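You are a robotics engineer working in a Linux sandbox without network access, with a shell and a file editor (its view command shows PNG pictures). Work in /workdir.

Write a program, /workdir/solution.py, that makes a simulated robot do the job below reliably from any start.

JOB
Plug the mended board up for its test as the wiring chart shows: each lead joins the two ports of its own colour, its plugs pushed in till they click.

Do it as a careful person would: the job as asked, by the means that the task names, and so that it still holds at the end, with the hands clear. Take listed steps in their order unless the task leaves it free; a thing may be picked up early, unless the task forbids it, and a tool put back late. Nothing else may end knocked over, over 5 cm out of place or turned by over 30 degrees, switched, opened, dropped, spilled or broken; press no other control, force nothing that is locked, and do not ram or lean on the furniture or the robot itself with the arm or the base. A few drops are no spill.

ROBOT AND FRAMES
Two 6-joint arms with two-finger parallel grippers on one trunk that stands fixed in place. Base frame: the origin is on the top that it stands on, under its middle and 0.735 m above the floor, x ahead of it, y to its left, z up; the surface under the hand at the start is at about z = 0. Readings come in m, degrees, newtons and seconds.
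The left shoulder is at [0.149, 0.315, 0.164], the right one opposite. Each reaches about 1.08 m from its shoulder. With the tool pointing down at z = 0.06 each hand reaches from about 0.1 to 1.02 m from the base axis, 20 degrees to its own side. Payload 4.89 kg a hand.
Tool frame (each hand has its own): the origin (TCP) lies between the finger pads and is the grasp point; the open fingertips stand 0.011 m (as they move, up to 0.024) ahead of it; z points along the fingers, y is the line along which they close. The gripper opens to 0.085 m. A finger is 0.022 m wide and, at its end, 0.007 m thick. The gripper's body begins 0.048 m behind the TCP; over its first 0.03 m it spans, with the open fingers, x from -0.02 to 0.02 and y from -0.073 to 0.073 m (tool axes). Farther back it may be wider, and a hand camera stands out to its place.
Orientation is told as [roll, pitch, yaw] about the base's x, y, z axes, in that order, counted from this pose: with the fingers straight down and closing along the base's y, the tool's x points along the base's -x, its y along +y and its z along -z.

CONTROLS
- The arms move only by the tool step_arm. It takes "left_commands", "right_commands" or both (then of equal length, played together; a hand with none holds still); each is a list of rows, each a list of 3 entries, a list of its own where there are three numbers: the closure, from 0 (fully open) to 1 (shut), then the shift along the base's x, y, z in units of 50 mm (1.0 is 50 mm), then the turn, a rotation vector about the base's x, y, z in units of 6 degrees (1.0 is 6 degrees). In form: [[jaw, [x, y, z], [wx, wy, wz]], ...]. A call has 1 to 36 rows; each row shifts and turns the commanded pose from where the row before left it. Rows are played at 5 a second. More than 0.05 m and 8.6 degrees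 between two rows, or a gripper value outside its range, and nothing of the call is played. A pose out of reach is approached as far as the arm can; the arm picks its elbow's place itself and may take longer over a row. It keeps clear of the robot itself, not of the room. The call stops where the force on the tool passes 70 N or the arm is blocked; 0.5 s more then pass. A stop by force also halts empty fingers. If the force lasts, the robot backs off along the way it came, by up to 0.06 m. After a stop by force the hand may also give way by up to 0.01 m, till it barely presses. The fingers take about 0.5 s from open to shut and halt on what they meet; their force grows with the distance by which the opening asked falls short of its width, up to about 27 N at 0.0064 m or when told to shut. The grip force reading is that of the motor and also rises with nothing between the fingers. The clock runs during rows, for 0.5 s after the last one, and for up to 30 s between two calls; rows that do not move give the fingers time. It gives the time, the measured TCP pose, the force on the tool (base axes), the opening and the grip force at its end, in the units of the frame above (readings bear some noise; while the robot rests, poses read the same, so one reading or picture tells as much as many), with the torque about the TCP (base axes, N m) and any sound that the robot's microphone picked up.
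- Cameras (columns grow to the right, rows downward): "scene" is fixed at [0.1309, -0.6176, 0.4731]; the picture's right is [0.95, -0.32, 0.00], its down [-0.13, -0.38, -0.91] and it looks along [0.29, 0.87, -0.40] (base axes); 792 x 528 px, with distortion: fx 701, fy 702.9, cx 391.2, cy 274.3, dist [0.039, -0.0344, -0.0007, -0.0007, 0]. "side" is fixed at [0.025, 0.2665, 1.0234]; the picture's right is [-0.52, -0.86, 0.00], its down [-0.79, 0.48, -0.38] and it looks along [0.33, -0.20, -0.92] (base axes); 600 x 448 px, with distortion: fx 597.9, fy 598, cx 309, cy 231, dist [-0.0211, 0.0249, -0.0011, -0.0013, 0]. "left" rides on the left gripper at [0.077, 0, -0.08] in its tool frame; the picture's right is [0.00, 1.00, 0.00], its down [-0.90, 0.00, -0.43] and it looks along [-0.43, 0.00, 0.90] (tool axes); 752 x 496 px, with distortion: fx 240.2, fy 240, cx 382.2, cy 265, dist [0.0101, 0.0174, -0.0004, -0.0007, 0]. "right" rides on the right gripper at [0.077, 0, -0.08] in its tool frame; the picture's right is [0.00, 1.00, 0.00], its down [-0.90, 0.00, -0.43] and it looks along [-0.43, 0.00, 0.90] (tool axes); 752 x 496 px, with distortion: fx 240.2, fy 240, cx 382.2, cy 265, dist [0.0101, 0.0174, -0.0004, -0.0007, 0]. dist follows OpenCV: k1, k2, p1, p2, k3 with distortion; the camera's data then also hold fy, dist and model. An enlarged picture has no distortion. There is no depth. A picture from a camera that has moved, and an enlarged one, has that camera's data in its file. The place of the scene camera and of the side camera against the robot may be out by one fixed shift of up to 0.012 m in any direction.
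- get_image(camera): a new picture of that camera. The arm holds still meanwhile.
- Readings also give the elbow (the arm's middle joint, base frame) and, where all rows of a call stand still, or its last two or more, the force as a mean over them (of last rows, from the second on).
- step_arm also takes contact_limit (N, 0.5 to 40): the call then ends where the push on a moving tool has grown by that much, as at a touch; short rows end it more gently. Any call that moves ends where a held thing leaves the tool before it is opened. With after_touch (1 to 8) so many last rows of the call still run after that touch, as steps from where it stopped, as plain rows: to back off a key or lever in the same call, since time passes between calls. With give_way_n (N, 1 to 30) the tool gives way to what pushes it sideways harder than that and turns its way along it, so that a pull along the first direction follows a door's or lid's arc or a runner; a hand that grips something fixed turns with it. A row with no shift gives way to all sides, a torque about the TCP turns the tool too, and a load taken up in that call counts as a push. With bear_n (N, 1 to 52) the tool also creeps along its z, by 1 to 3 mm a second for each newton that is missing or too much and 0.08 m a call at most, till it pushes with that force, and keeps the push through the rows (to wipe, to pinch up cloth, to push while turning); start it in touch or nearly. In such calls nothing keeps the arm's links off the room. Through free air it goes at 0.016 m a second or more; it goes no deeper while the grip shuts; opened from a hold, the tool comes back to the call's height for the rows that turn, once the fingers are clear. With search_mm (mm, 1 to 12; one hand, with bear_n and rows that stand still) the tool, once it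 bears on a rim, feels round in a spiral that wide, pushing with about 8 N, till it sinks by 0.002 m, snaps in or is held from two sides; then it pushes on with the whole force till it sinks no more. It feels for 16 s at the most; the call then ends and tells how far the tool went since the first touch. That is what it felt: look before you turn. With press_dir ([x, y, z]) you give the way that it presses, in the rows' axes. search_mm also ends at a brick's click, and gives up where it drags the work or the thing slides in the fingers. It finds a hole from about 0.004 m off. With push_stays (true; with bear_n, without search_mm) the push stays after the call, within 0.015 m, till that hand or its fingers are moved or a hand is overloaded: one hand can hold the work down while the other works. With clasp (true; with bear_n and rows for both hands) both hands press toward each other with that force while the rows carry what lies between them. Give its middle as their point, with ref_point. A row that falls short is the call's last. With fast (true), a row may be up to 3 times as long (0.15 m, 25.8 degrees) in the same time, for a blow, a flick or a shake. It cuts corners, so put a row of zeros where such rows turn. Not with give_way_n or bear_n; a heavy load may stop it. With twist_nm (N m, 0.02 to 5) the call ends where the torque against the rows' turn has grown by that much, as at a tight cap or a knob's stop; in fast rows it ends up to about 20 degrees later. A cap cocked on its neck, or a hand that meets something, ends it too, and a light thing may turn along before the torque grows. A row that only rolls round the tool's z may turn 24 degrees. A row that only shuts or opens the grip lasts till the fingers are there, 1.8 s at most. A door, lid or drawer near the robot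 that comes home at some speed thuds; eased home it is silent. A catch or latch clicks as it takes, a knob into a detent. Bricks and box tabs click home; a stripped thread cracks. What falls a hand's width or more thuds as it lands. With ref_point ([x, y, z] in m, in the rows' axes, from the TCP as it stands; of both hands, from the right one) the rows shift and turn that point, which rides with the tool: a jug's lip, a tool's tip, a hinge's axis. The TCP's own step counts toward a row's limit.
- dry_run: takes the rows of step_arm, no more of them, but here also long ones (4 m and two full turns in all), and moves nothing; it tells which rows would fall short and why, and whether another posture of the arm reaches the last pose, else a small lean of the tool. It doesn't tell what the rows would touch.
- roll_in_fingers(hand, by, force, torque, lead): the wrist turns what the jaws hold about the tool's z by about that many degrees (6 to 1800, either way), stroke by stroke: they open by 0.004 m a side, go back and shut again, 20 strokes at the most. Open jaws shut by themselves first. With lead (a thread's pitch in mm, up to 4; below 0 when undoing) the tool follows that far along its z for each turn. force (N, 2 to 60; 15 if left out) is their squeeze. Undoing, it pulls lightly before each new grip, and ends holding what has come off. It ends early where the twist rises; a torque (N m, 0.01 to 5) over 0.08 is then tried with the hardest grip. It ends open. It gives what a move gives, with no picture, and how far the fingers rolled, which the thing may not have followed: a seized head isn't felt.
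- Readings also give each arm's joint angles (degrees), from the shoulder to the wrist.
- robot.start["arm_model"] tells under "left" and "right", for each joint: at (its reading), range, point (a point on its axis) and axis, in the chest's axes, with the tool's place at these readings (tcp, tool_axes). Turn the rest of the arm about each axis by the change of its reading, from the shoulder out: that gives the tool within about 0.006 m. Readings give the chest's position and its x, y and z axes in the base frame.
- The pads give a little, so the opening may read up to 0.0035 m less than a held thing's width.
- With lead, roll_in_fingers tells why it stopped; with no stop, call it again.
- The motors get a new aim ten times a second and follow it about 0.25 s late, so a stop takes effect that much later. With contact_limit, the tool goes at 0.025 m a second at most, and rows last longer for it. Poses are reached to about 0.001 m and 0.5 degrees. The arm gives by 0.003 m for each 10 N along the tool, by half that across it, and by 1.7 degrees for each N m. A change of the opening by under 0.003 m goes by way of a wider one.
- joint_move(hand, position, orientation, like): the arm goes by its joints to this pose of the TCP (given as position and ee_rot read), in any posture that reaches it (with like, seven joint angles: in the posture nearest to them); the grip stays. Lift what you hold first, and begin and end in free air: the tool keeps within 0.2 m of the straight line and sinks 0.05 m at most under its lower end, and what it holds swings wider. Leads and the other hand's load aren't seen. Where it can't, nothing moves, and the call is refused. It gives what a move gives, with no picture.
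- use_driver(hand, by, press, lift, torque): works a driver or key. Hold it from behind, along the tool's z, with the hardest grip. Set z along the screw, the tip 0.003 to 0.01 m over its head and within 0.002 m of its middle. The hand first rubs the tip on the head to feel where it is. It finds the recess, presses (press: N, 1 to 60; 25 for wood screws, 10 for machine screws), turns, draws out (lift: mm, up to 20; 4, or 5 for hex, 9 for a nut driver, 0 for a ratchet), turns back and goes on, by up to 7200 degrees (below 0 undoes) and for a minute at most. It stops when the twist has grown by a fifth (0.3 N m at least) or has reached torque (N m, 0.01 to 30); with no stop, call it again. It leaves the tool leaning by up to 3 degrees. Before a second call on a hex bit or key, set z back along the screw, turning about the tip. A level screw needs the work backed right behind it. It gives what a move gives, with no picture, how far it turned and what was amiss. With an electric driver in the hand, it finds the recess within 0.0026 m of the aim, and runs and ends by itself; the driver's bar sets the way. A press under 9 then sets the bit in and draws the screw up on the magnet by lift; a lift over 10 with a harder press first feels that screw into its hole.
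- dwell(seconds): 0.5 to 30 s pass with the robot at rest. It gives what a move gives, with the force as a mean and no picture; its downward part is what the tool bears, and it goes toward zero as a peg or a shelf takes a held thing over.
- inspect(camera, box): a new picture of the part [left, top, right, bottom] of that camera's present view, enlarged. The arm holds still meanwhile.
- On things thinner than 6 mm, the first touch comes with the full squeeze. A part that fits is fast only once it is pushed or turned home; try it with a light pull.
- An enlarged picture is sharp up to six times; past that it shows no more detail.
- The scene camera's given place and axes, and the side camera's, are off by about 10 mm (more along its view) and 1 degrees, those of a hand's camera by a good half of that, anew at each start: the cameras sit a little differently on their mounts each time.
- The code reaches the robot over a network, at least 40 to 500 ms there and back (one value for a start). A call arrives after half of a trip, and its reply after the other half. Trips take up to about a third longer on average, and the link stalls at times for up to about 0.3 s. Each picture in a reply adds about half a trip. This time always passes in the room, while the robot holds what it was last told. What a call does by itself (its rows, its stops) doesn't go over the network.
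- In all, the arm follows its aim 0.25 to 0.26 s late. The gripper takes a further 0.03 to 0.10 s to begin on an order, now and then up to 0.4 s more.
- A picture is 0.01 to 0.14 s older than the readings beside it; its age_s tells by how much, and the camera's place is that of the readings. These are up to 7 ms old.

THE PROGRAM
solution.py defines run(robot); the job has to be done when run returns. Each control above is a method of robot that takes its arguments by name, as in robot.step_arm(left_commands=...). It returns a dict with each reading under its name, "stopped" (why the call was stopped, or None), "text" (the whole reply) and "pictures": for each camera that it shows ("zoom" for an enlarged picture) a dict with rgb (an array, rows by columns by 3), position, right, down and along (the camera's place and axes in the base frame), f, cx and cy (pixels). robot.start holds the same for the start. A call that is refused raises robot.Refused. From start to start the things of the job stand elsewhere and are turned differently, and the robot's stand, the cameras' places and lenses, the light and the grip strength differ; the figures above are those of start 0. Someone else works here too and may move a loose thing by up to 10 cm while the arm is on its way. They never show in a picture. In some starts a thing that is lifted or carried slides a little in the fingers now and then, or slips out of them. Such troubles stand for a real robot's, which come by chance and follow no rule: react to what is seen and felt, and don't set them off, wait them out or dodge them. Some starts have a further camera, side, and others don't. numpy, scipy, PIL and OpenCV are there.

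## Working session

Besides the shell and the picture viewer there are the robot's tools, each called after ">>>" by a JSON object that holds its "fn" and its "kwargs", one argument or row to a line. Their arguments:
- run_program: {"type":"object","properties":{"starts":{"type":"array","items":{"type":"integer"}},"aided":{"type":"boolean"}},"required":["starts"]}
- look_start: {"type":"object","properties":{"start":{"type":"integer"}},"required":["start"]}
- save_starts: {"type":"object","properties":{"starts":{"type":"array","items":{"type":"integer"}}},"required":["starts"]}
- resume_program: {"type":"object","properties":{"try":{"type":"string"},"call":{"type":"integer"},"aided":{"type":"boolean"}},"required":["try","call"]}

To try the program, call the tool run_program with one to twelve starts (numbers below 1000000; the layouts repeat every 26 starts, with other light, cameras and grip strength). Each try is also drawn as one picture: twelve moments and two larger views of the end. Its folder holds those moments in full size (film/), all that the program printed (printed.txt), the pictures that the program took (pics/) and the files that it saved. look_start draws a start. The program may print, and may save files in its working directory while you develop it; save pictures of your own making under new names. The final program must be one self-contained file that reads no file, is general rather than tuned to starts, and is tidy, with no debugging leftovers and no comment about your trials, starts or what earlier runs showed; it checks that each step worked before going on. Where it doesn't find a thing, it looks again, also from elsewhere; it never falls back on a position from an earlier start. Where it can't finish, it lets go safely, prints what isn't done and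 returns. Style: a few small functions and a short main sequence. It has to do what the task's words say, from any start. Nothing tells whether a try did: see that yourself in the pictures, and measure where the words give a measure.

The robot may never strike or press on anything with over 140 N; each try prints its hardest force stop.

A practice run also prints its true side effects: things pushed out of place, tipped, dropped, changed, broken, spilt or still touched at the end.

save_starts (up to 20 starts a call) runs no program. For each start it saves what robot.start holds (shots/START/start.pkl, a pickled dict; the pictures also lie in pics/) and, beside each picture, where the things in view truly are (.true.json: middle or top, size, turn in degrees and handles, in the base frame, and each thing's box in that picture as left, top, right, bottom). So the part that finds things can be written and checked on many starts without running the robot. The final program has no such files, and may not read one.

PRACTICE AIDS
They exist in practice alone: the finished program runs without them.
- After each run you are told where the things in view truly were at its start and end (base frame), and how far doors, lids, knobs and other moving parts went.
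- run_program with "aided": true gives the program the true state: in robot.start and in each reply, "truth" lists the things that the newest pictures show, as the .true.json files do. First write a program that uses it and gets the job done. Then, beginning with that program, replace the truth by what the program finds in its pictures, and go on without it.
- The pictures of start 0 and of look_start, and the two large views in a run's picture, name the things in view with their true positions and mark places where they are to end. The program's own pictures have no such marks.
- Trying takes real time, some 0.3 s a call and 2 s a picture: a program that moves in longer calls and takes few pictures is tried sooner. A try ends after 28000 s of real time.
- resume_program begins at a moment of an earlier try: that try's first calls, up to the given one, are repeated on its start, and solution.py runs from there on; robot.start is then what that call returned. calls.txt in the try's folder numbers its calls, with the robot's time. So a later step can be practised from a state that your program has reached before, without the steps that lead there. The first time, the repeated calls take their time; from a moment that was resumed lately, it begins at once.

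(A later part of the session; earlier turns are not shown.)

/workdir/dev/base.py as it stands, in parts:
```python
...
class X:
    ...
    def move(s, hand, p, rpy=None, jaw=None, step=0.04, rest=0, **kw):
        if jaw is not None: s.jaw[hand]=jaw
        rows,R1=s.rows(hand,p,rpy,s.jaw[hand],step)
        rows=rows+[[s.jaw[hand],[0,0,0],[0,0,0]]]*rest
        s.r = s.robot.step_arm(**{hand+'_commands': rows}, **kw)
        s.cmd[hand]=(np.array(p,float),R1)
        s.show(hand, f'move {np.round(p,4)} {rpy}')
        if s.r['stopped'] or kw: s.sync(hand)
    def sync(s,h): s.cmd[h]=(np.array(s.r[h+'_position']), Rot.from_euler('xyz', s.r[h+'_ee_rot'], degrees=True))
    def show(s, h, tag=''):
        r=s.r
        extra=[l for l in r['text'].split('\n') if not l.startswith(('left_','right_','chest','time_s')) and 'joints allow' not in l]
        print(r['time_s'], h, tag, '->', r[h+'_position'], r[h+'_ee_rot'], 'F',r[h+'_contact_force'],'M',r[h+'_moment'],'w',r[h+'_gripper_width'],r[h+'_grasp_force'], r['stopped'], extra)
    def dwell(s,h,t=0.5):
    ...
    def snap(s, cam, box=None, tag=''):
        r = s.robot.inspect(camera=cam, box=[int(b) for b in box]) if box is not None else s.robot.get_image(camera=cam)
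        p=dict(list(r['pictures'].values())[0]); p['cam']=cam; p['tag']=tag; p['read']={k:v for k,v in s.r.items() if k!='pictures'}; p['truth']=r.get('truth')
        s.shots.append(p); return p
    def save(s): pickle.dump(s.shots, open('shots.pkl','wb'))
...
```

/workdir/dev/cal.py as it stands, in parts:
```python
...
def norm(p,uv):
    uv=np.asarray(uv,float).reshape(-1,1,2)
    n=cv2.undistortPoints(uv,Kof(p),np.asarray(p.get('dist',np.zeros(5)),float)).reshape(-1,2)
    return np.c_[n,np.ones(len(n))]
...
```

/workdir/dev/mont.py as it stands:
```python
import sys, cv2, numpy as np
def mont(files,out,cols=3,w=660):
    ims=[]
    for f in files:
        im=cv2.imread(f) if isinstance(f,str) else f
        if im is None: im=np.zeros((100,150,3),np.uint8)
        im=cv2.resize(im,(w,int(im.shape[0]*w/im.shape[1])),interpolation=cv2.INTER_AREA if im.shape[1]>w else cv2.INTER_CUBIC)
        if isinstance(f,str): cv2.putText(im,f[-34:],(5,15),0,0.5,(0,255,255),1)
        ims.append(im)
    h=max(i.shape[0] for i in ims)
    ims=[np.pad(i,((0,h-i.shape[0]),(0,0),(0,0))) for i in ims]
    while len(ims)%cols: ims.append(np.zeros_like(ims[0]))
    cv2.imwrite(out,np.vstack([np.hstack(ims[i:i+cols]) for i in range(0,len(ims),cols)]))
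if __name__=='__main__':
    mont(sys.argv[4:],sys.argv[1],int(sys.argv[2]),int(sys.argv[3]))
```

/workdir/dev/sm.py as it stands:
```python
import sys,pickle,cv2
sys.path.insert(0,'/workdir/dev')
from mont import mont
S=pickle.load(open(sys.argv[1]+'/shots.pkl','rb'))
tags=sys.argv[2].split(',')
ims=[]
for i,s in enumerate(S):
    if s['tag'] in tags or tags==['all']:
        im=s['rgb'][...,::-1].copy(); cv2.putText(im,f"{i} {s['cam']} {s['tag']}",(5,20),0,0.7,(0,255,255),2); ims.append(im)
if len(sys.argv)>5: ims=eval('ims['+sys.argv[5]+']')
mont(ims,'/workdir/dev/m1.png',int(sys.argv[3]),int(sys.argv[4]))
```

View /workdir/dev/m1.png

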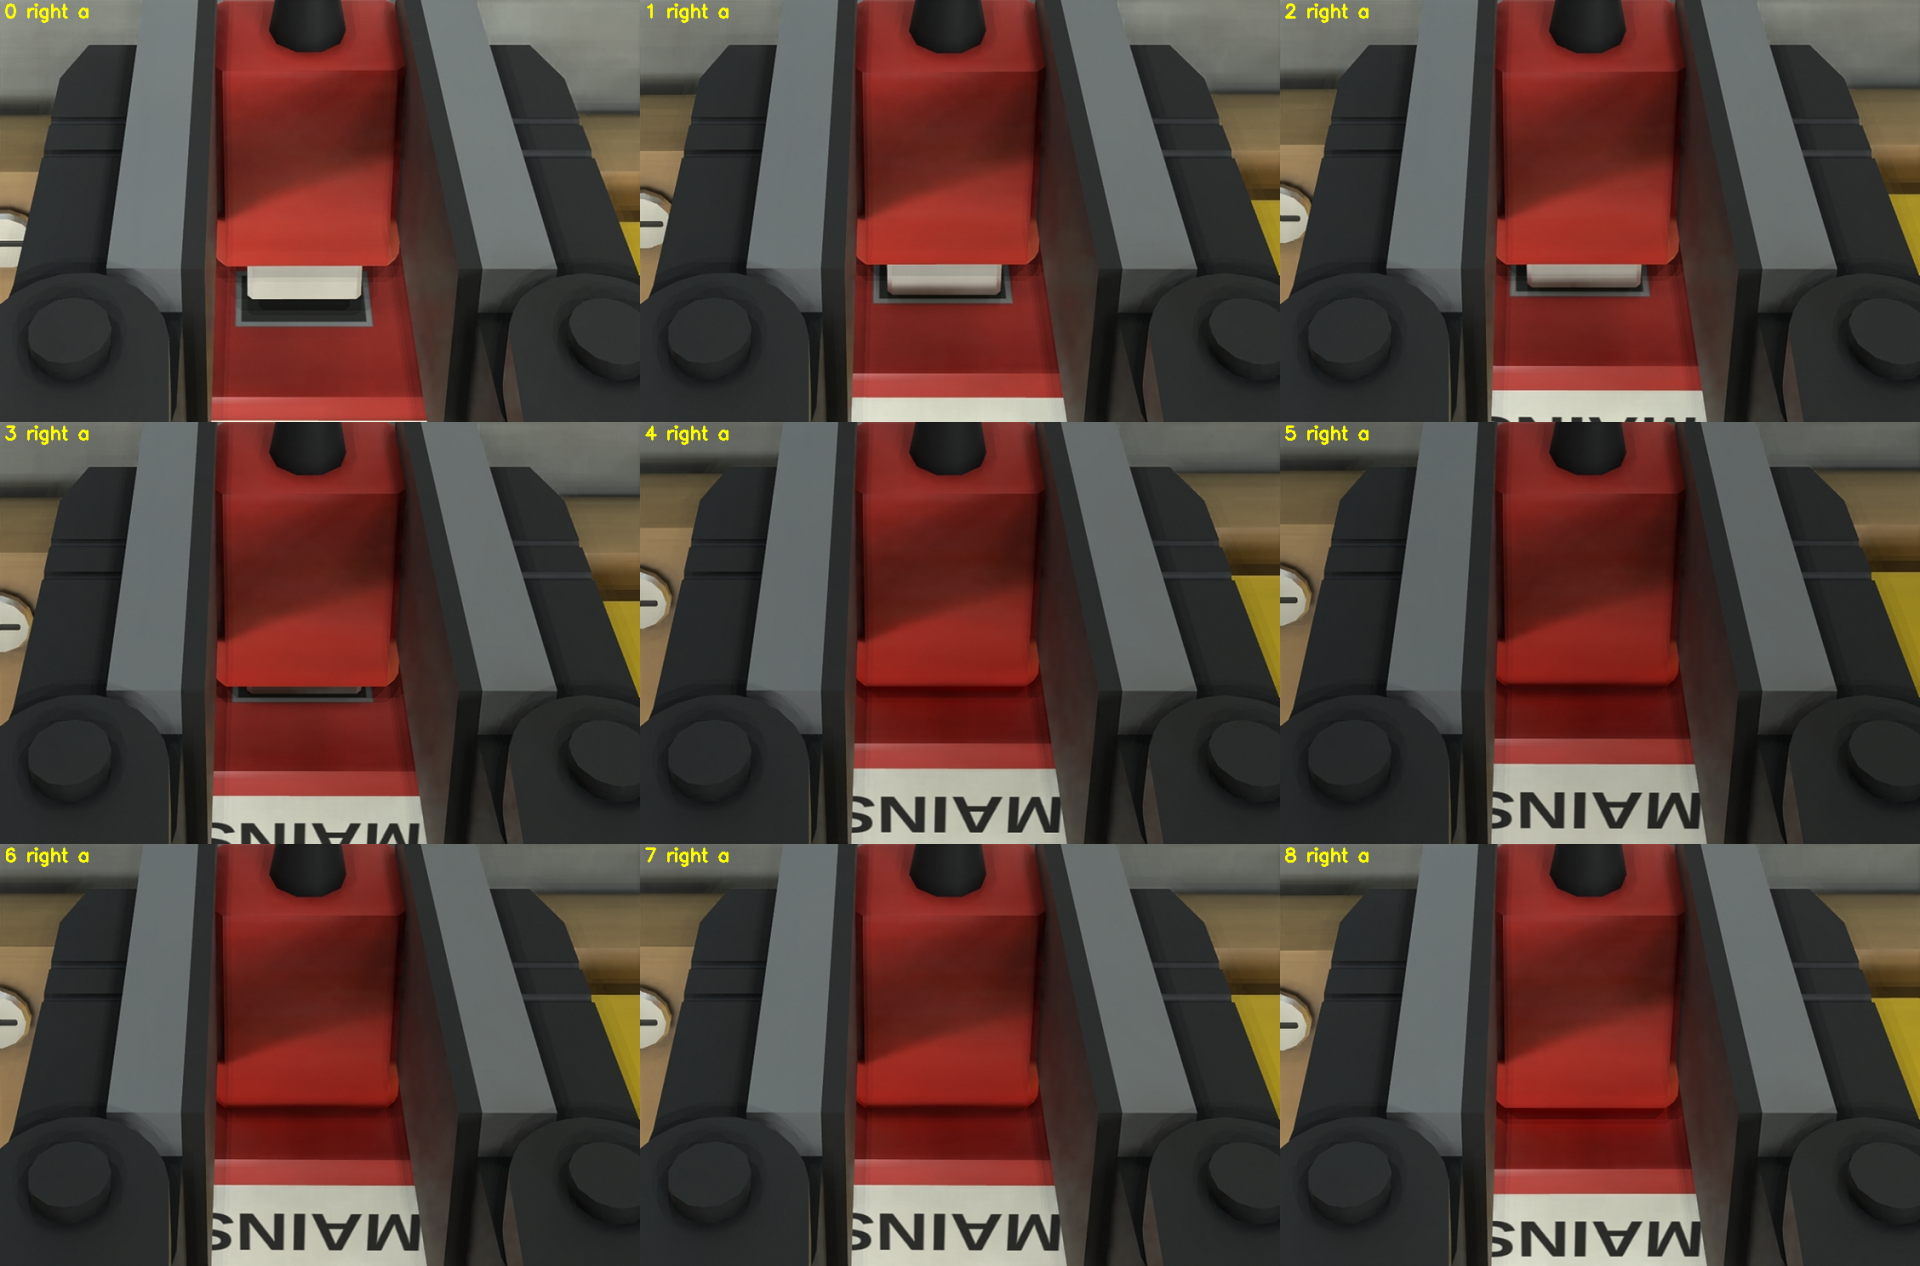

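```bash
cd /workdir; cat dev/base.py - > solution.py <<'E'
def tr(x,name):
    T=x.r.get('truth') or []
    for t in T:
        if t['name']==name and t['centre'][2]>0.02: print('   truth',t['centre'],t['yaw'],t['tilt'])
def run(robot):
    x=X(robot); h='right'; x.jaw[h]=1
    for dy,dz,rpy in ((0,0,(0,0,0)),(1,0,(0,0,0)),(0,-1,(0,0,0)),(0,1.5,(0,0,0)),(-1.5,0,(0,0,0)),(0,0,(0,0,4)),(0,0,(0,4,0)),(0,0,(5,0,0)),(2,0,(0,0,0)),(0,-2,(0,0,0)),(3,0,(0,0,0)),(0,3,(0,0,0))):
        print('---',dy,dz,rpy)
        R=Rot.from_euler('xyz',rpy,degrees=True); tip=np.array([0.025,0,-0.0198])
        p=np.array([0.386,0.1041+dy/1000,0.0325+dz/1000])-R.apply(tip)
        x.move(h,p,list(rpy),rest=2); x.sync(h); x.move(h,p,list(rpy),rest=2)
        x.move(h,p+[0.024,0,0],step=0.002,contact_limit=16); tr(x,'red plug')
        x.move(h,x.cmd[h][0]-[0.014,0,0],step=0.003)
    x.save()
E
```

```text
(no output)
```

>>> {"fn": "resume_program", "kwargs": {
  "try": "005_start0",
  "call": 30,
  "aided": true
}}

```text
start 0: the program ran to its end; ended at 116 s after 48 calls; force stops 0; side effects: rig mains lead b is still touched; picture: runs/007_start0/film.png
truly, at the start (base frame, m): blue lead middle [0.258, 0.0, 0.003]; blue plug middle [0.348, 0.046, 0.006], turned -78.0 degrees; blue plug middle [0.359, -0.005, 0.006], turned -78.0 degrees; green lead middle [0.154, 0.295, 0.003]; green plug middle [0.234, 0.358, 0.006], turned -67.0 degrees; green plug middle [0.254, 0.31, 0.006], turned -67.0 degrees; yellow lead middle [0.246, -0.086, 0.003]; yellow plug middle [0.341, -0.051, 0.006], turned -85.0 degrees; yellow plug middle [0.346, -0.103, 0.006], turned -85.0 degrees; red lead middle [0.218, 0.211, 0.003]; red plug middle [0.312, 0.249, 0.006],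 turned -83.0 degrees; red plug middle [0.319, 0.198, 0.006], turned -83.0 degrees; wiring chart middle [0.591, 0.166, 0.133], turned -90.0 degrees; red scrap tray middle [0.32, 0.595, 0.014], turned -90.0 degrees; new copper stator middle [0.41, 0.715, 0.019], turned -90.0 degrees; burnt stator middle [0.235, 0.715, 0.019], turned -90.0 degrees
truly, at the end (base frame, m): blue lead middle [0.258, 0.0, 0.003]; blue plug middle [0.348, 0.046, 0.006], turned -78.0 degrees; blue plug middle [0.359, -0.005, 0.006], turned -78.0 degrees; green lead middle [0.154, 0.295, 0.003]; green plug middle [0.234, 0.358, 0.006], turned -67.0 degrees; green plug middle [0.254, 0.31, 0.006], turned -67.0 degrees; yellow lead middle [0.246, -0.086, 0.003]; yellow plug middle [0.341, -0.051, 0.006], turned -85.0 degrees; yellow plug middle [0.346, -0.103, 0.006], turned -85.0 degrees; red lead middle [0.251, 0.144, 0.01]; red plug middle [0.316, 0.248, 0.006], turned -46.0 degrees; red plug middle [0.359, 0.104, 0.035], turned -90.0 degrees; wiring chart middle [0.591, 0.166, 0.133], turned -90.0 degrees; blue relay middle [0.325, -0.25, 0.014], turned -90.0 degrees; red scrap tray middle [0.32, 0.595, 0.014], turned -90.0 degrees; round buzzer middle [0.27, -0.25, 0.011], turned -90.0 degrees
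tool changed by as much as was asked; the commanded pose now lies on the row's line, as far along as the tool got ['heard: snap', "stopped in row 11 (right hand): the force on the tool changed by as much as was asked; the commanded pose now lies on the row's line, as far along as the tool got"]
   truth [0.379, 0.104, 0.031] -90.0 92
103.4 right move [0.359  0.1044 0.0516] None -> [0.3596, 0.1043, 0.0497] [-0.2, 0.1, 0.1] F [0.4, -0.2, -0.9] M [0.0, -0.02, 0.01] w 0.0179 26.9 None ['heard: pop']
--- 3 0 (0, 0, 0)
104.7 right move [0.361  0.1071 0.0523] [0, 0, 0] -> [0.3613, 0.1068, 0.0509] [0.3, -0.1, 0.1] F [0.1, 0.9, 1.0] M [-0.01, 0.01, -0.05] w 0.0179 27.0 None []
105.9 right move [0.361  0.1071 0.0523] [0, 0, 0] -> [0.3615, 0.1069, 0.0522] [0.2, -0.1, 0.1] F [-0.5, 0.5, -0.8] M [-0.02, -0.01, 0.02] w 0.0179 26.9 None []
108.0 right move [0.385  0.1071 0.0523] None -> [0.3652, 0.1072, 0.0518] [0.0, 0.4, 0.4] F [-1.4, 0.9, 1.2] M [0.05, 0.01, -0.02] w 0.0179 26.9 stopped in row 7 (right hand): the force on the tool changed by as much as was asked; the commanded pose now lies on the row's line, as far along as the tool got ["stopped in row 7 (right hand): the force on the tool changed by as much as was asked; the commanded pose now lies on the row's line, as far along as the tool got"]
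   truth [0.371, 0.107, 0.032] -90.0 92
109.7 right move [0.3512 0.1072 0.0518] None -> [0.3515, 0.1065, 0.0523] [-0.1, -0.1, -0.1] F [0.0, 0.1, 0.6] M [0.0, 0.0, 0.01] w 0.0179 27.1 None []
--- 0 3 (0, 0, 0)
110.9 right move [0.361  0.1041 0.0553] [0, 0, 0] -> [0.3609, 0.104, 0.056] [-0.3, -0.6, -0.6] F [-0.2, -1.1, -0.3] M [-0.02, 0.02, 0.0] w 0.0179 26.5 None []
112.2 right move [0.361  0.1041 0.0553] [0, 0, 0] -> [0.3614, 0.1041, 0.0552] [0.2, 0.1, 0.3] F [0.0, -0.6, 0.7] M [-0.04, 0.0, -0.01] w 0.0179 26.2 None []
114.3 right move [0.385  0.1041 0.0553] None -> [0.3654, 0.1046, 0.0549] [0.0, 0.5, 0.4] F [-2.6, -0.3, -0.1] M [0.0, 0.05, -0.05] w 0.0179 26.2 stopped in row 7 (right hand): the force on the tool changed by as much as was asked; the commanded pose now lies on the row's line, as far along as the tool got ["stopped in row 7 (right hand): the force on the tool changed by as much as was asked; the commanded pose now lies on the row's line, as far along as the tool got"]
   truth [0.371, 0.105, 0.035] -90.0 92
115.9 right move [0.3514 0.1046 0.0549] None -> [0.3527, 0.104, 0.0549] [0.3, -0.2, 0.4] F [-0.5, -0.1, 0.0] M [0.04, 0.02, -0.01] w 0.0179 26.9 None []
```

```bash
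cd /workdir; cat runs/007_start0/printed.txt | cut -c1-420 | sed 's/right move//; s/stopped in row/SR/; s/the force on the tool changed by as much as was asked//'| awk 'NR%6!=2 && NR%6!=0'
```

```text
--- 0 0 (0, 0, 0)
37.3  [0.361  0.1041 0.0523] [0, 0, 0] -> [0.3607, 0.1039, 0.0527] [0.0, 0.2, 0.1] F [0.2, 0.4, 0.0] M [0.02, 0.02, 0.04] w 0.0179 27.1 None []
40.3  [0.385  0.1041 0.0523] None -> [0.3732, 0.1039, 0.0524] [0.2, 0.4, 0.1] F [-2.6, 0.2, -0.8] M [-0.03, 0.04, 0.0] w 0.0179 26.7 SR 12 (right hand): ; the commanded pose now lies on the row's line, as far along as the tool got ['heard: snap', "stopped in row 12 (right hand): the force on the tool changed by as much as was asked; the comman
   truth [0.379, 0.104, 0.032] -90.0 90
--- 1 0 (0, 0, 0)
44.4  [0.361  0.1051 0.0523] [0, 0, 0] -> [0.3607, 0.1051, 0.0525] [-0.2, 0.3, 0.1] F [0.4, -1.3, -1.3] M [-0.01, 0.01, 0.0] w 0.0179 26.7 None []
47.4  [0.385  0.1051 0.0523] None -> [0.3735, 0.1041, 0.0522] [0.0, 0.4, 0.1] F [-1.0, 0.0, -0.1] M [0.03, 0.02, -0.02] w 0.0179 27.1 SR 11 (right hand): ; the commanded pose now lies on the row's line, as far along as the tool got ['heard: snap', "stopped in row 11 (right hand): the force on the tool changed by as much as was asked; the comma
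   truth [0.379, 0.104, 0.032] -90.0 90
--- 0 -1 (0, 0, 0)
51.5  [0.361  0.1041 0.0513] [0, 0, 0] -> [0.3603, 0.1041, 0.0506] [0.0, 0.1, -0.1] F [0.7, -0.3, -0.6] M [0.04, -0.01, -0.02] w 0.0179 26.6 None []
54.4  [0.385  0.1041 0.0513] None -> [0.3732, 0.1041, 0.0517] [0.2, 0.4, 0.0] F [-1.3, 0.5, -0.7] M [0.01, 0.1, -0.02] w 0.0179 26.8 SR 11 (right hand): ; the commanded pose now lies on the row's line, as far along as the tool got ['heard: snap', "stopped in row 11 (right hand): the force on the tool changed by as much as was asked; the comman
   truth [0.379, 0.104, 0.032] -90.0 91
--- 0 1.5 (0, 0, 0)
58.8  [0.361  0.1041 0.0538] [0, 0, 0] -> [0.3608, 0.1045, 0.0537] [0.0, -0.2, 0.0] F [-0.8, -0.7, -0.2] M [-0.04, 0.01, 0.01] w 0.0179 26.9 None []
60.8  [0.385  0.1041 0.0538] None -> [0.3654, 0.1049, 0.0541] [-0.2, 0.2, 0.1] F [-3.1, 0.0, 0.0] M [-0.02, 0.04, 0.02] w 0.0179 26.9 SR 7 (right hand): ; the commanded pose now lies on the row's line, as far along as the tool got ["stopped in row 7 (right hand): the force on the tool changed by as much as was asked; the commanded pose now lie
   truth [0.371, 0.105, 0.034] -90.0 91
--- -1.5 0 (0, 0, 0)
64.9  [0.361  0.1026 0.0523] [0, 0, 0] -> [0.3605, 0.1018, 0.0526] [0.0, 0.3, -0.3] F [1.1, -1.0, -0.9] M [-0.01, 0.0, 0.05] w 0.0179 26.3 None []
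67.8  [0.385  0.1026 0.0523] None -> [0.3732, 0.1035, 0.0522] [0.2, 0.6, 0.1] F [0.1, 3.5, -0.2] M [0.05, 0.06, 0.05] w 0.0179 26.6 SR 11 (right hand): ; the commanded pose now lies on the row's line, as far along as the tool got ['heard: snap', "stopped in row 11 (right hand): the force on the tool changed by as much as was asked; the command
   truth [0.379, 0.104, 0.032] -90.0 91
--- 0 0 (0, 0, 4)
72.0  [0.3611 0.1024 0.0523] [0, 0, 4] -> [0.3608, 0.1017, 0.0529] [-0.1, -0.3, 4.1] F [0.5, 0.0, -1.0] M [-0.03, -0.04, 0.01] w 0.0179 26.7 None []
74.9  [0.3851 0.1024 0.0523] None -> [0.3728, 0.1025, 0.0521] [0.2, 0.3, 4.0] F [-1.9, -0.5, 0.4] M [0.0, 0.07, -0.05] w 0.0179 26.7 SR 11 (right hand): ; the commanded pose now lies on the row's line, as far along as the tool got ['heard: snap', "stopped in row 11 (right hand): the force on the tool changed by as much as was asked; the comman
   truth [0.378, 0.103, 0.032] -86.0 91
--- 0 0 (0, 4, 0)
79.0  [0.3624 0.1041 0.054 ] [0, 4, 0] -> [0.3626, 0.1042, 0.0543] [0.1, 4.0, 0.1] F [0.3, 0.2, 0.3] M [0.0, 0.04, -0.02] w 0.0179 26.8 None []
81.9  [0.3864 0.1041 0.054 ] None -> [0.3746, 0.104, 0.0535] [0.2, 4.4, 0.1] F [-0.4, 0.6, -0.6] M [-0.03, 0.0, 0.0] w 0.0179 26.4 SR 11 (right hand): ; the commanded pose now lies on the row's line, as far along as the tool got ['heard: snap', "stopped in row 11 (right hand): the force on the tool changed by as much as was asked; the commande
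   truth [0.379, 0.104, 0.033] -90.0 87
--- 0 0 (5, 0, 0)
86.1  [0.361  0.1024 0.0522] [5, 0, 0] -> [0.361, 0.1029, 0.0528] [5.1, -0.1, 0.2] F [0.1, -0.2, -0.9] M [-0.03, 0.01, 0.01] w 0.0179 27.1 None []
88.3  [0.385  0.1024 0.0522] None -> [0.3683, 0.1023, 0.052] [4.7, 0.1, 0.4] F [3.4, -1.0, -1.3] M [-0.1, -0.02, 0.0] w 0.0179 26.7 SR 8 (right hand): ; the commanded pose now lies on the row's line, as far along as the tool got ["stopped in row 8 (right hand): the force on the tool changed by as much as was asked; the commanded pose now lies 
   truth [0.374, 0.104, 0.032] -90.0 91
--- 2 0 (0, 0, 0)
92.5  [0.361  0.1061 0.0523] [0, 0, 0] -> [0.3604, 0.1067, 0.0517] [0.2, -0.4, -0.4] F [-0.5, 0.0, 0.2] M [-0.01, 0.01, -0.01] w 0.0179 26.9 None []
94.7  [0.385  0.1061 0.0523] None -> [0.3654, 0.1067, 0.0513] [-0.1, 0.3, -0.2] F [-2.9, -0.4, -0.2] M [0.0, 0.07, 0.02] w 0.0179 26.8 SR 8 (right hand): ; the commanded pose now lies on the row's line, as far along as the tool got ["stopped in row 8 (right hand): the force on the tool changed by as much as was asked; the commanded pose now li
   truth [0.371, 0.107, 0.031] -90.0 91
--- 0 -2 (0, 0, 0)
98.9  [0.361  0.1041 0.0503] [0, 0, 0] -> [0.3612, 0.1039, 0.0511] [0.0, -0.1, 0.1] F [-0.3, 0.4, -0.5] M [-0.01, -0.04, 0.0] w 0.0179 26.8 None []
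101.8  [0.385  0.1041 0.0503] None -> [0.373, 0.1044, 0.0516] [-0.3, 0.3, 0.1] F [-1.6, 0.6, 2.3] M [0.0, 0.05, -0.03] w 0.0179 26.2 SR 11 (right hand): ; the commanded pose now lies on the row's line, as far along as the tool got ['heard: snap', "stopped in row 11 (right hand): the force on the tool changed by as much as was asked; the comman
   truth [0.379, 0.104, 0.031] -90.0 92
--- 3 0 (0, 0, 0)
105.9  [0.361  0.1071 0.0523] [0, 0, 0] -> [0.3615, 0.1069, 0.0522] [0.2, -0.1, 0.1] F [-0.5, 0.5, -0.8] M [-0.02, -0.01, 0.02] w 0.0179 26.9 None []
108.0  [0.385  0.1071 0.0523] None -> [0.3652, 0.1072, 0.0518] [0.0, 0.4, 0.4] F [-1.4, 0.9, 1.2] M [0.05, 0.01, -0.02] w 0.0179 26.9 SR 7 (right hand): ; the commanded pose now lies on the row's line, as far along as the tool got ["stopped in row 7 (right hand): the force on the tool changed by as much as was asked; the commanded pose now lie
   truth [0.371, 0.107, 0.032] -90.0 92
--- 0 3 (0, 0, 0)
112.2  [0.361  0.1041 0.0553] [0, 0, 0] -> [0.3614, 0.1041, 0.0552] [0.2, 0.1, 0.3] F [0.0, -0.6, 0.7] M [-0.04, 0.0, -0.01] w 0.0179 26.2 None []
114.3  [0.385  0.1041 0.0553] None -> [0.3654, 0.1046, 0.0549] [0.0, 0.5, 0.4] F [-2.6, -0.3, -0.1] M [0.0, 0.05, -0.05] w 0.0179 26.2 SR 7 (right hand): ; the commanded pose now lies on the row's line, as far along as the tool got ["stopped in row 7 (right hand): the force on the tool changed by as much as was asked; the commanded pose now li
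   truth [0.371, 0.105, 0.035] -90.0 92
```

```bash
cd /workdir; sed -i "s/extra=\[l for l in r\['text'\].split('\\\\n') if not l.startswith(('left_','right_','chest','time_s'))/extra=[l for l in r['text'].split('\\\\n') if not l.startswith(('left_','right_','chest','time_s','stopped in'))/; s/r\['stopped'\], extra)/(r['stopped'] or '')[:70], extra)/" dev/base.py; cat dev/base.py - > solution.py <<'E'
def run(robot):
    x=X(robot)
    def dry(h,p,yaw):
        p0,R0=x.cmd[h]; w=np.degrees((Rot.from_euler('z',yaw,degrees=True)*R0.inv()).as_rotvec())
        r=robot.dry_run(**{h+'_commands':[[0.5,list((np.array(p)-p0)/0.05),list(w/6)]]})
        return r
    def grid(h,ys,xs,z,yaw):
        print(h,'z',z,'yaw',yaw,'ys',ys)
        for xx in xs:
            o=''
            for y in ys:
                t=dry(h,[xx,y,z],yaw)['text']; msgs[t[:110]]=t
                o+=' '+('.' if 'short' not in t.replace('no row falls short','') else 'B' if 'body' in t else 'O' if 'other' in t else 'X')
            print(xx,o)
    msgs={}
    x.move('right',[0.35,-0.25,0.3],[0,0,0])
    x.move('left',[0.36,0.3,0.15],[0,0,0])
    r=dry('left',[0.36,0.2,0.05],0); print({k:v for k,v in r.items()})
    r=dry('left',[0.2,0.4,0.05],0); print({k:v for k,v in r.items()})
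    ys=[0.1,0.15,0.2,0.25,0.3,0.35,0.4,0.45,0.5,0.55]
    grid('left',ys,[0.22,0.26,0.30,0.33,0.36,0.39],0.026,0)
    grid('left',ys,[0.26,0.30,0.33,0.36],0.026,35)
    grid('left',ys,[0.26,0.30,0.33,0.36],0.026,-35)
    grid('left',ys,[0.26,0.30,0.33,0.36],0.1,0)
    x.move('left',[0.5,0.6,0.4],[0,0,0])
    x.move('right',[0.36,0.1,0.15],[0,0,0])
    grid('right',ys[3:],[0.18,0.22,0.26,0.30,0.36,0.42],0.026,0)
    for k,v in list(msgs.items())[:12]: print(v[:400])
E
```

```text
(no output)
```

>>> {"fn": "run_program", "kwargs": {
  "starts": [0]
}}

```text
start 0: the program ran to its end; ended at 45 s after 228 calls; force stops 0; side effects: none; picture: runs/008_start0/film.png
truly, at the start (base frame, m): blue lead middle [0.258, 0.0, 0.003]; blue plug middle [0.348, 0.046, 0.006], turned -78.0 degrees; blue plug middle [0.359, -0.005, 0.006], turned -78.0 degrees; green lead middle [0.154, 0.295, 0.003]; green plug middle [0.234, 0.358, 0.006], turned -67.0 degrees; green plug middle [0.254, 0.31, 0.006], turned -67.0 degrees; yellow lead middle [0.246, -0.086, 0.003]; yellow plug middle [0.341, -0.051, 0.006], turned -85.0 degrees; yellow plug middle [0.346, -0.103, 0.006], turned -85.0 degrees; red lead middle [0.218, 0.211, 0.003]; red plug middle [0.312, 0.249, 0.006], turned -83.0 degrees; red plug middle [0.319, 0.198, 0.006], turned -83.0 degrees; wiring chart middle [0.591, 0.166, 0.133], turned -90.0 degrees; red scrap tray middle [0.32, 0.595, 0.014], turned -90.0 degrees; new copper stator middle [0.41, 0.715, 0.019], turned -90.0 degrees; burnt stator middle [0.235, 0.715, 0.019], turned -90.0 degrees
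truly, at the end (base frame, m): blue lead middle [0.258, 0.0, 0.003]; blue plug middle [0.348, 0.046, 0.006], turned -78.0 degrees; blue plug middle [0.359, -0.005, 0.006], turned -78.0 degrees; green lead middle [0.154, 0.295, 0.003]; green plug middle [0.234, 0.358, 0.006], turned -67.0 degrees; green plug middle [0.254, 0.31, 0.006], turned -67.0 degrees; yellow lead middle [0.246, -0.086, 0.003]; yellow plug middle [0.341, -0.051, 0.006], turned -85.0 degrees; yellow plug middle [0.346, -0.103, 0.006], turned -85.0 degrees; red lead middle [0.218, 0.211, 0.003]; red plug middle [0.312, 0.249, 0.006], turned -83.0 degrees; red plug middle [0.319, 0.198, 0.006], turned -83.0 degrees; wiring chart middle [0.591, 0.166, 0.133], turned -90.0 degrees; blue relay middle [0.325, -0.25, 0.014], turned -90.0 degrees; round buzzer middle [0.27, -0.25, 0.011], turned -90.0 degrees; new copper stator middle [0.41, 0.715, 0.019], turned -90.0 degrees
 hand would fall short: row 1 (row 1: the arm would meet the robot's body; short by 0.02 m and 0.0 degrees; no clear posture reaches the last pose from here; it does with the tool turned by [0.0, 15.0, 0.0] degrees about the base axes)
left hand would fall short: row 1 (row 1: the arm would meet the robot's body; short by 0.047 m and 0.0 degrees; no clear posture reaches the last pose from here; it does with the tool turned by [11.0, 11.0, 0.0] degrees about the base axes)
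left hand would fall short: row 1 (row 1: the arm would meet the robot's body; short by 0.068 m and 0.0 degrees; no clear posture reaches the last pose from here; it does with the tool turned by [0.0, 30.0, 0.0] degrees about the base axes)
left hand would fall short: row 1 (row 1: the arm would meet the robot's body; short by 0.083 m and 0.0 degrees; no clear posture reaches the last pose from here; it does with the tool turned by [-21.0, 21.0, 0.0] degrees about the base axes)
left hand would fall short: row 1 (row 1: the arm would meet the robot's body; short by 0.084 m and 0.0 degrees; no clear posture reaches the last pose from here; it does with the tool turned by [-21.0, 21.0, 0.0] degrees about the base axes)
left hand would fall short: row 1 (row 1: the arm would meet the robot's body; short by 0.092 m and 0.0 degrees; no clear posture reaches the last pose from here; it does with the tool turned by [-11.0, 11.0, 0.0] degrees about the base axes)
left hand would fall short: row 1 (row 1: the arm would meet the robot's body; short by 0.098 m and 0.0 degrees; no clear posture reaches the last pose from here; it does with the tool turned by [-15.0, 0.0, 0.0] degrees about the base axes)
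left hand would fall short: row 1 (row 1: the arm would meet the robot's body; short by 0.015 m and 0.0 degrees; no clear posture reaches the last pose from here; it does with the tool turned by [-11.0, 11.0, 0.0] degrees about the base axes)
left hand would fall short: row 1 (row 1: the arm would meet the robot's body; short by 0.029 m and 0.0 degrees; no clear posture reaches the last pose from here; it does with the tool turned by [0.0, 15.0, 0.0] degrees about the base axes)
left hand would fall short: row 1 (row 1: the arm would meet the robot's body; short by 0.042 m and 0.0 degrees; another posture of the arm reaches the last pose)
left hand would fall short: row 1 (row 1: the arm would meet the robot's body; short by 0.052 m and 0.0 degrees; another posture of the arm reaches the last pose)
```

```bash
cd /workdir; cat runs/008_start0/printed.txt | cut -c1-500 | head -45
```

```text
2.2 right move [ 0.35 -0.25  0.3 ] [0, 0, 0] -> [0.3489, -0.2497, 0.2995] [0.3, -0.1, 0.0] F [-0.1, 0.2, -0.1] M [-0.03, 0.01, -0.02] w 0.0851 0.0  []
4.5 left move [0.36 0.3  0.15] [0, 0, 0] -> [0.3596, 0.2995, 0.1493] [0.2, 0.1, 0.0] F [-0.5, -0.3, 0.0] M [-0.01, 0.0, 0.03] w 0.0851 0.0  []
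{'stopped': None, 'text': 'every row is in reach', 'every row is in reach': '', 'pictures': {}}
{'stopped': None, 'text': "left hand would fall short: row 1 (row 1: the arm would meet the robot's body; short by 0.091 m and 0.0 degrees; no clear posture reaches the last pose from here; it does with the tool turned by [0.0, 30.0, 0.0] degrees about the base axes)", 'left hand would fall short': "row 1 (row 1: the arm would meet the robot's body; short by 0.091 m and 0.0 degrees; no clear posture reaches the last pose from here; it does with the tool turned by [0.0, 30.0, 0.0] degrees about t
left z 0.026 yaw 0 ys [0.1, 0.15, 0.2, 0.25, 0.3, 0.35, 0.4, 0.45, 0.5, 0.55]
0.22  . . . B B B B B B B
0.26  . . . . B B B B B B
0.3  . . . . . . B B . .
0.33  . . . . . . . . . .
0.36  . . . . . . . . . .
0.39  . . . . . . . . . .
left z 0.026 yaw 35 ys [0.1, 0.15, 0.2, 0.25, 0.3, 0.35, 0.4, 0.45, 0.5, 0.55]
0.26  . . . . B B B B B B
0.3  . . . . . . B B . .
0.33  . . . . . . . . . .
0.36  . . . . . . . . . .
left z 0.026 yaw -35 ys [0.1, 0.15, 0.2, 0.25, 0.3, 0.35, 0.4, 0.45, 0.5, 0.55]
0.26  . . . . B B B B B B
0.3  . . . . . . B B . .
0.33  . . . . . . . . . .
0.36  . . . . . . . . . .
left z 0.1 yaw 0 ys [0.1, 0.15, 0.2, 0.25, 0.3, 0.35, 0.4, 0.45, 0.5, 0.55]
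0.26  . . . . . B . . . .
0.3  . . . . . . . . . .
0.33  . . . . . . . . . .
0.36  . . . . . . . . . .
35.4 left move [0.5 0.6 0.4] [0, 0, 0] -> [0.4987, 0.6015, 0.4] [-0.1, 0.0, 0.0] F [0.1, -0.1, -0.7] M [0.01, -0.03, 0.0] w 0.0851 0.1  []
38.1 right move [0.36 0.1  0.15] [0, 0, 0] -> [0.3595, 0.1014, 0.15] [-0.3, 0.0, 0.0] F [0.6, -0.2, 0.5] M [0.0, 0.01, 0.01] w 0.0851 0.0  []
right z 0.026 yaw 0 ys [0.25, 0.3, 0.35, 0.4, 0.45, 0.5, 0.55]
0.18  O O O O O O O
0.22  O O O O O O O
0.26  O O O O O O O
0.3  O O O O O X X
0.36  . . . . . X X
0.42  . . . . X X X
every row is in reach
left hand would fall short: row 1 (row 1: the arm would meet the robot's body; short by 0.02 m and 0.0 degrees; no clear posture reaches the last pose from here; it does with the tool turned by [0.0, 15.0, 0.0] degrees about the base axes)
left hand would fall short: row 1 (row 1: the arm would meet the robot's body; short by 0.047 m and 0.0 degrees; no clear posture reaches the last pose from here; it does with the tool turned by [11.0, 11.0, 0.0] degrees about the base axes)
left hand would fall short: row 1 (row 1: the arm would meet the robot's body; short by 0.068 m and 0.0 degrees; no clear posture reaches the last pose from here; it does with the tool turned by [0.0, 30.0, 0.0] degrees about the base axes)
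left hand would fall short: row 1 (row 1: the arm would meet the robot's body; short by 0.083 m and 0.0 degrees; no clear posture reaches the last pose from here; it does with the tool turned by [-21.0, 21.0, 0.0] degrees about the base axes)
left hand would fall short: row 1 (row 1: the arm would meet the robot's body; short by 0.084 m and 0.0 degrees; no clear posture reaches the last pose from here; it does with the tool turned by [-21.0, 21.0, 0.0] degrees about the base axes)
left hand would fall short: row 1 (row 1: the arm would meet the robot's body; short by 0.092 m and 0.0 degrees; no clear posture reaches the last pose from here; it does with the tool turned by [-11.0, 11.0, 0.0] degrees about the base axes)
left hand would fall short: row 1 (row 1: the arm would meet the robot's body; short by 0.098 m and 0.0 degrees; no clear posture reaches the last pose from here; it does with the tool turned by [-15.0, 0.0, 0.0] degrees about the base axes)
left hand would fall short: row 1 (row 1: the arm would meet the robot's body; short by 0.015 m and 0.0 degrees; no clear posture reaches the last pose from here; it does with the tool turned by [-11.0, 11.0, 0.0] degrees about the base axes)
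left hand would fall short: row 1 (row 1: the arm would meet the robot's body; short by 0.029 m and 0.0 degrees; no clear posture reaches the last pose from here; it does with the tool turned by [0.0, 15.0, 0.0] degrees about the base axes)
```

```bash
cd /workdir; cat > dev/aid.py <<'E'
PY={'red':[-0.0852,0.104],'yellow':[0.0198,0.148],'green':[0.192,0.32],'blue':[0.236,0.425]}
H='left'
def survey(x,tag='o'):
    p=x.cmd[H][0]
    x.move(H,[p[0],p[1],0.15]); x.move(H,[0.33,0.17,0.27],[0,15,0],jaw=0.3)
    s=x.snap(H,tag=tag); out={}
    for col in PY:
        lead=[t for t in s['truth'] if t['name']==col+' lead']
        out[col]=[]
        for t in s['truth']:
            if t['name']==col+' plug':
                c=np.array(t['centre']); a=np.radians(t['yaw']+90)
                e=min(lead[0]['corners'],key=lambda q:abs(np.linalg.norm(np.array(q)-c)-0.019))
                if (c-e)@[np.cos(a),np.sin(a),0]<0: a+=np.pi
                out[col].append((c,(np.degrees(a)+180)%360-180,t['tilt'],t['foot_top_z'][1]))
    print('SURVEY',' '.join(f"{k[0]}({c[0]:.3f},{c[1]:.3f},{c[2]:.3f},{a:.0f},{ti})" for k in out for c,a,ti,top in out[k]))
    return out
def pick(x,plug):
    c,yaw,_,_=plug; d=np.array([np.cos(np.radians(yaw)),np.sin(np.radians(yaw)),0])
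    th=0 if np.hypot(c[0]-0.06,c[1]-0.42)>0.26 else 25
    R=Rot.from_euler('xyz',[0,th,yaw],degrees=True)
    corner=c+d*(0.005 if th==0 else 0.001); corner[2]=0.0012
    g=corner-R.apply([0.011,0,-0.0242])
    x.move(H,g+[0,0,0.06],[0,th,yaw],jaw=0.6,rest=1)
    x.move(H,g,step=0.01,rest=1); x.move(H,g,jaw=1,rest=2)
    P=np.array(x.r[H+'_position']); Rm=Rot.from_euler('xyz',x.r[H+'_ee_rot'],degrees=True)
    tip=Rm.inv().apply(c+0.019*d-P); tip[1]=0
    x.move(H,g+[0,0,0.05],step=0.02)
    return tip,th
def put(x,held,y):
    tip,th=held; R=Rot.from_euler('xyz',[0,th,0],degrees=True)
    p=np.array([0.386,y,0.0325])-R.apply(tip)
    x.move(H,p+[-0.02,0,0.025],[0,th,0],step=0.02); x.move(H,p-[0.006,0,0]); x.move(H,p,rest=1)
    x.move(H,p+[0.024,0,0],step=0.002,contact_limit=16)
    x.move(H,x.cmd[H][0],jaw=0.68,rest=1); x.move(H,x.cmd[H][0]+[0,0,0.05])
def drop(x,held,xy,yaw):
    tip,th=held; R=Rot.from_euler('xyz',[0,th,yaw],degrees=True); d=np.array([np.cos(np.radians(yaw)),np.sin(np.radians(yaw)),0])
    p=np.array([*xy,0.007])+0.019*d-R.apply(tip)
    x.move(H,p+[0,0,0.05],[0,th,yaw],step=0.02); x.move(H,p,step=0.02)
    x.move(H,p,jaw=0.6,rest=1); x.move(H,p+[0,0,0.05])
def free(S,col): return sorted([p for p in S[col] if p[0][2]<0.025],key=lambda p:p[0][1])
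E
cat dev/base.py dev/aid.py - > solution.py <<'E'
def run(robot):
    x=X(robot); show=x.show
    x.show=lambda h,tag='': show(h,tag) if (x.r['stopped'] or 'heard' in x.r['text'] or 'reach' in x.r['text']) else None
    x.move('right',[0.35,-0.4,0.35],[0,0,0])
    x.move(H,[0.35,0.3,0.3],[0,0,0])
    for col,k,port in (('red',0,0),('blue',-1,1),('red',0,1),('blue',0,0),('green',0,0),('green',0,1),('yellow',-1,1),('yellow',0,0)):
        S=survey(x); print(col)
        put(x,pick(x,free(S,col)[k]),PY[col][port])
    survey(x)
    x.save()
E
```

```text
(no output)
```

>>> {"fn": "run_program", "kwargs": {
  "starts": [0],
  "aided": true
}}

```text
start 0: the program ran to its end; ended at 173 s after 109 calls; force stops 1, the hardest at 70 N; side effects: none; picture: runs/009_start0/film.png
truly, at the start (base frame, m): blue lead middle [0.258, 0.0, 0.003]; blue plug middle [0.348, 0.046, 0.006], turned -78.0 degrees; blue plug middle [0.359, -0.005, 0.006], turned -78.0 degrees; green lead middle [0.154, 0.295, 0.003]; green plug middle [0.234, 0.358, 0.006], turned -67.0 degrees; green plug middle [0.254, 0.31, 0.006], turned -67.0 degrees; yellow lead middle [0.246, -0.086, 0.003]; yellow plug middle [0.341, -0.051, 0.006], turned -85.0 degrees; yellow plug middle [0.346, -0.103, 0.006], turned -85.0 degrees; red lead middle [0.218, 0.211, 0.003]; red plug middle [0.312, 0.249, 0.006], turned -83.0 degrees; red plug middle [0.319, 0.198, 0.006], turned -83.0 degrees; wiring chart middle [0.591, 0.166, 0.133], turned -90.0 degrees; red scrap tray middle [0.32, 0.595, 0.014], turned -90.0 degrees; new copper stator middle [0.41, 0.715, 0.019], turned -90.0 degrees; burnt stator middle [0.235, 0.715, 0.019], turned -90.0 degrees
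truly, at the end (base frame, m): blue lead middle [0.292, 0.332, 0.017]; blue plug middle [0.379, 0.425, 0.032], turned -90.0 degrees; blue plug middle [0.378, 0.237, 0.032], turned -94.0 degrees; green lead middle [0.257, 0.301, 0.003]; green plug middle [0.275, 0.412, 0.006], turned -29.0 degrees; green plug middle [0.369, 0.326, 0.006], turned -61.0 degrees; yellow lead middle [0.297, 0.049, 0.011]; yellow plug middle [0.379, 0.148, 0.032], turned -90.0 degrees; yellow plug middle [0.362, -0.089, 0.006], turned -148.0 degrees; red lead middle [0.287, 0.037, 0.01]; red plug middle [0.379, 0.104, 0.032], turned -90.0 degrees; red plug middle [0.371, -0.066, 0.006], turned -122.0 degrees; wiring chart middle [0.591, 0.166, 0.133], turned -90.0 degrees; white block capacitor middle [0.325, -0.32, 0.018], turned -90.0 degrees; power board leaflet middle [0.549, -0.49, 0.133], turned -90.0 degrees; blue relay middle [0.325, -0.25, 0.014], turned -90.0 degrees
379,0.236,0.032,0,89)
green
103.3 left move [0.2561 0.3105 0.0778] None -> [0.2556, 0.3115, 0.0454] [0.3, 24.6, 24.3] F [0.6, -0.6, 0.8] M [0.02, -0.03, 0.0] w 0.0 21.7 stopped in row 3 (left hand): the held thing left the tool; the comman []
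110.9 left move [0.395  0.192  0.0647] None -> [0.3875, 0.1926, 0.0646] [0.0, 25.4, 0.0] F [-0.8, -0.4, 0.7] M [-0.03, 0.0, -0.02] w 0.0 22.2 stopped in row 13 (left hand): the force on the tool changed by as muc []
SURVEY r(0.379,0.104,0.032,0,90) r(0.379,-0.085,0.032,-1,89) y(0.341,-0.051,0.006,5,90) y(0.346,-0.103,0.006,5,90) g(0.245,0.355,0.006,18,90) g(0.251,0.321,0.006,23,90) b(0.379,0.425,0.032,0,90) b(0.378,0.237,0.032,-4,91)
green
128.7 left move [0.3925 0.32   0.0553] None -> [0.3692, 0.3192, 0.0541] [-0.1, 25.1, -0.1] F [-1.8, 0.0, -0.8] M [0.01, 0.02, 0.03] w 0.0184 26.9 stopped in row 6 (left hand): the force on the tool changed by as much []
SURVEY r(0.379,0.104,0.032,0,90) r(0.379,-0.085,0.032,-1,89) y(0.341,-0.051,0.006,5,90) y(0.346,-0.103,0.006,5,90) g(0.275,0.412,0.006,61,90) g(0.369,0.326,0.006,29,90) b(0.379,0.425,0.032,0,90) b(0.378,0.237,0.032,-4,91)
yellow
148.5 left move [0.3855 0.148  0.0542] None -> [0.3732, 0.1483, 0.0541] [0.2, 0.0, -0.1] F [-0.2, 0.8, -2.5] M [0.01, 0.04, 0.02] w 0.018 26.8 stopped in row 11 (left hand): the force on the tool changed by as muc ['heard: snap']
SURVEY r(0.379,0.104,0.032,0,90) r(0.379,-0.085,0.032,-1,90) y(0.379,0.148,0.032,0,89) y(0.356,-0.101,0.006,-56,90) g(0.275,0.412,0.006,61,90) g(0.369,0.326,0.006,29,90) b(0.379,0.425,0.032,0,90) b(0.378,0.237,0.032,-4,91)
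yellow
158.5 left move [ 0.3526 -0.096   0.0254] None -> [0.3532, -0.0971, 0.0295] [0.2, -0.9, -55.6] F [1.8, -2.4, 5.7] M [0.02, -0.11, 0.01] w 0.037 1.6  ['heard: pop']
159.5 left move [ 0.3526 -0.096   0.0254] None -> [0.3545, -0.0976, 0.0337] [0.2, -0.9, -55.6] F [0.5, 0.5, 6.2] M [0.03, -0.02, -0.04] w 0.0218 1.0 stopped in row 1 (left hand): the force on the tool passed its limit a ['stops so far: 1, the hardest at 70 N']
167.9 left move [0.3878 0.0198 0.0605] None -> [0.3793, 0.0205, 0.058] [-0.1, 0.7, -0.3] F [-1.2, -0.1, 0.1] M [-0.02, -0.01, 0.01] w 0.0 20.1 stopped in row 13 (left hand): the force on the tool changed by as muc ['stops so far: 1, the hardest at 70 N']
SURVEY r(0.379,0.104,0.032,0,90) r(0.371,-0.066,0.006,-32,90) y(0.379,0.148,0.032,0,89) y(0.362,-0.089,0.006,-58,90) g(0.275,0.412,0.006,61,90) g(0.369,0.326,0.006,29,90) b(0.379,0.425,0.032,0,90) b(0.378,0.237,0.032,-4,91)
```

```bash
cd /workdir; python3 dev/sm.py runs/009_start0 all 3 640
```

```text
(no output)
```

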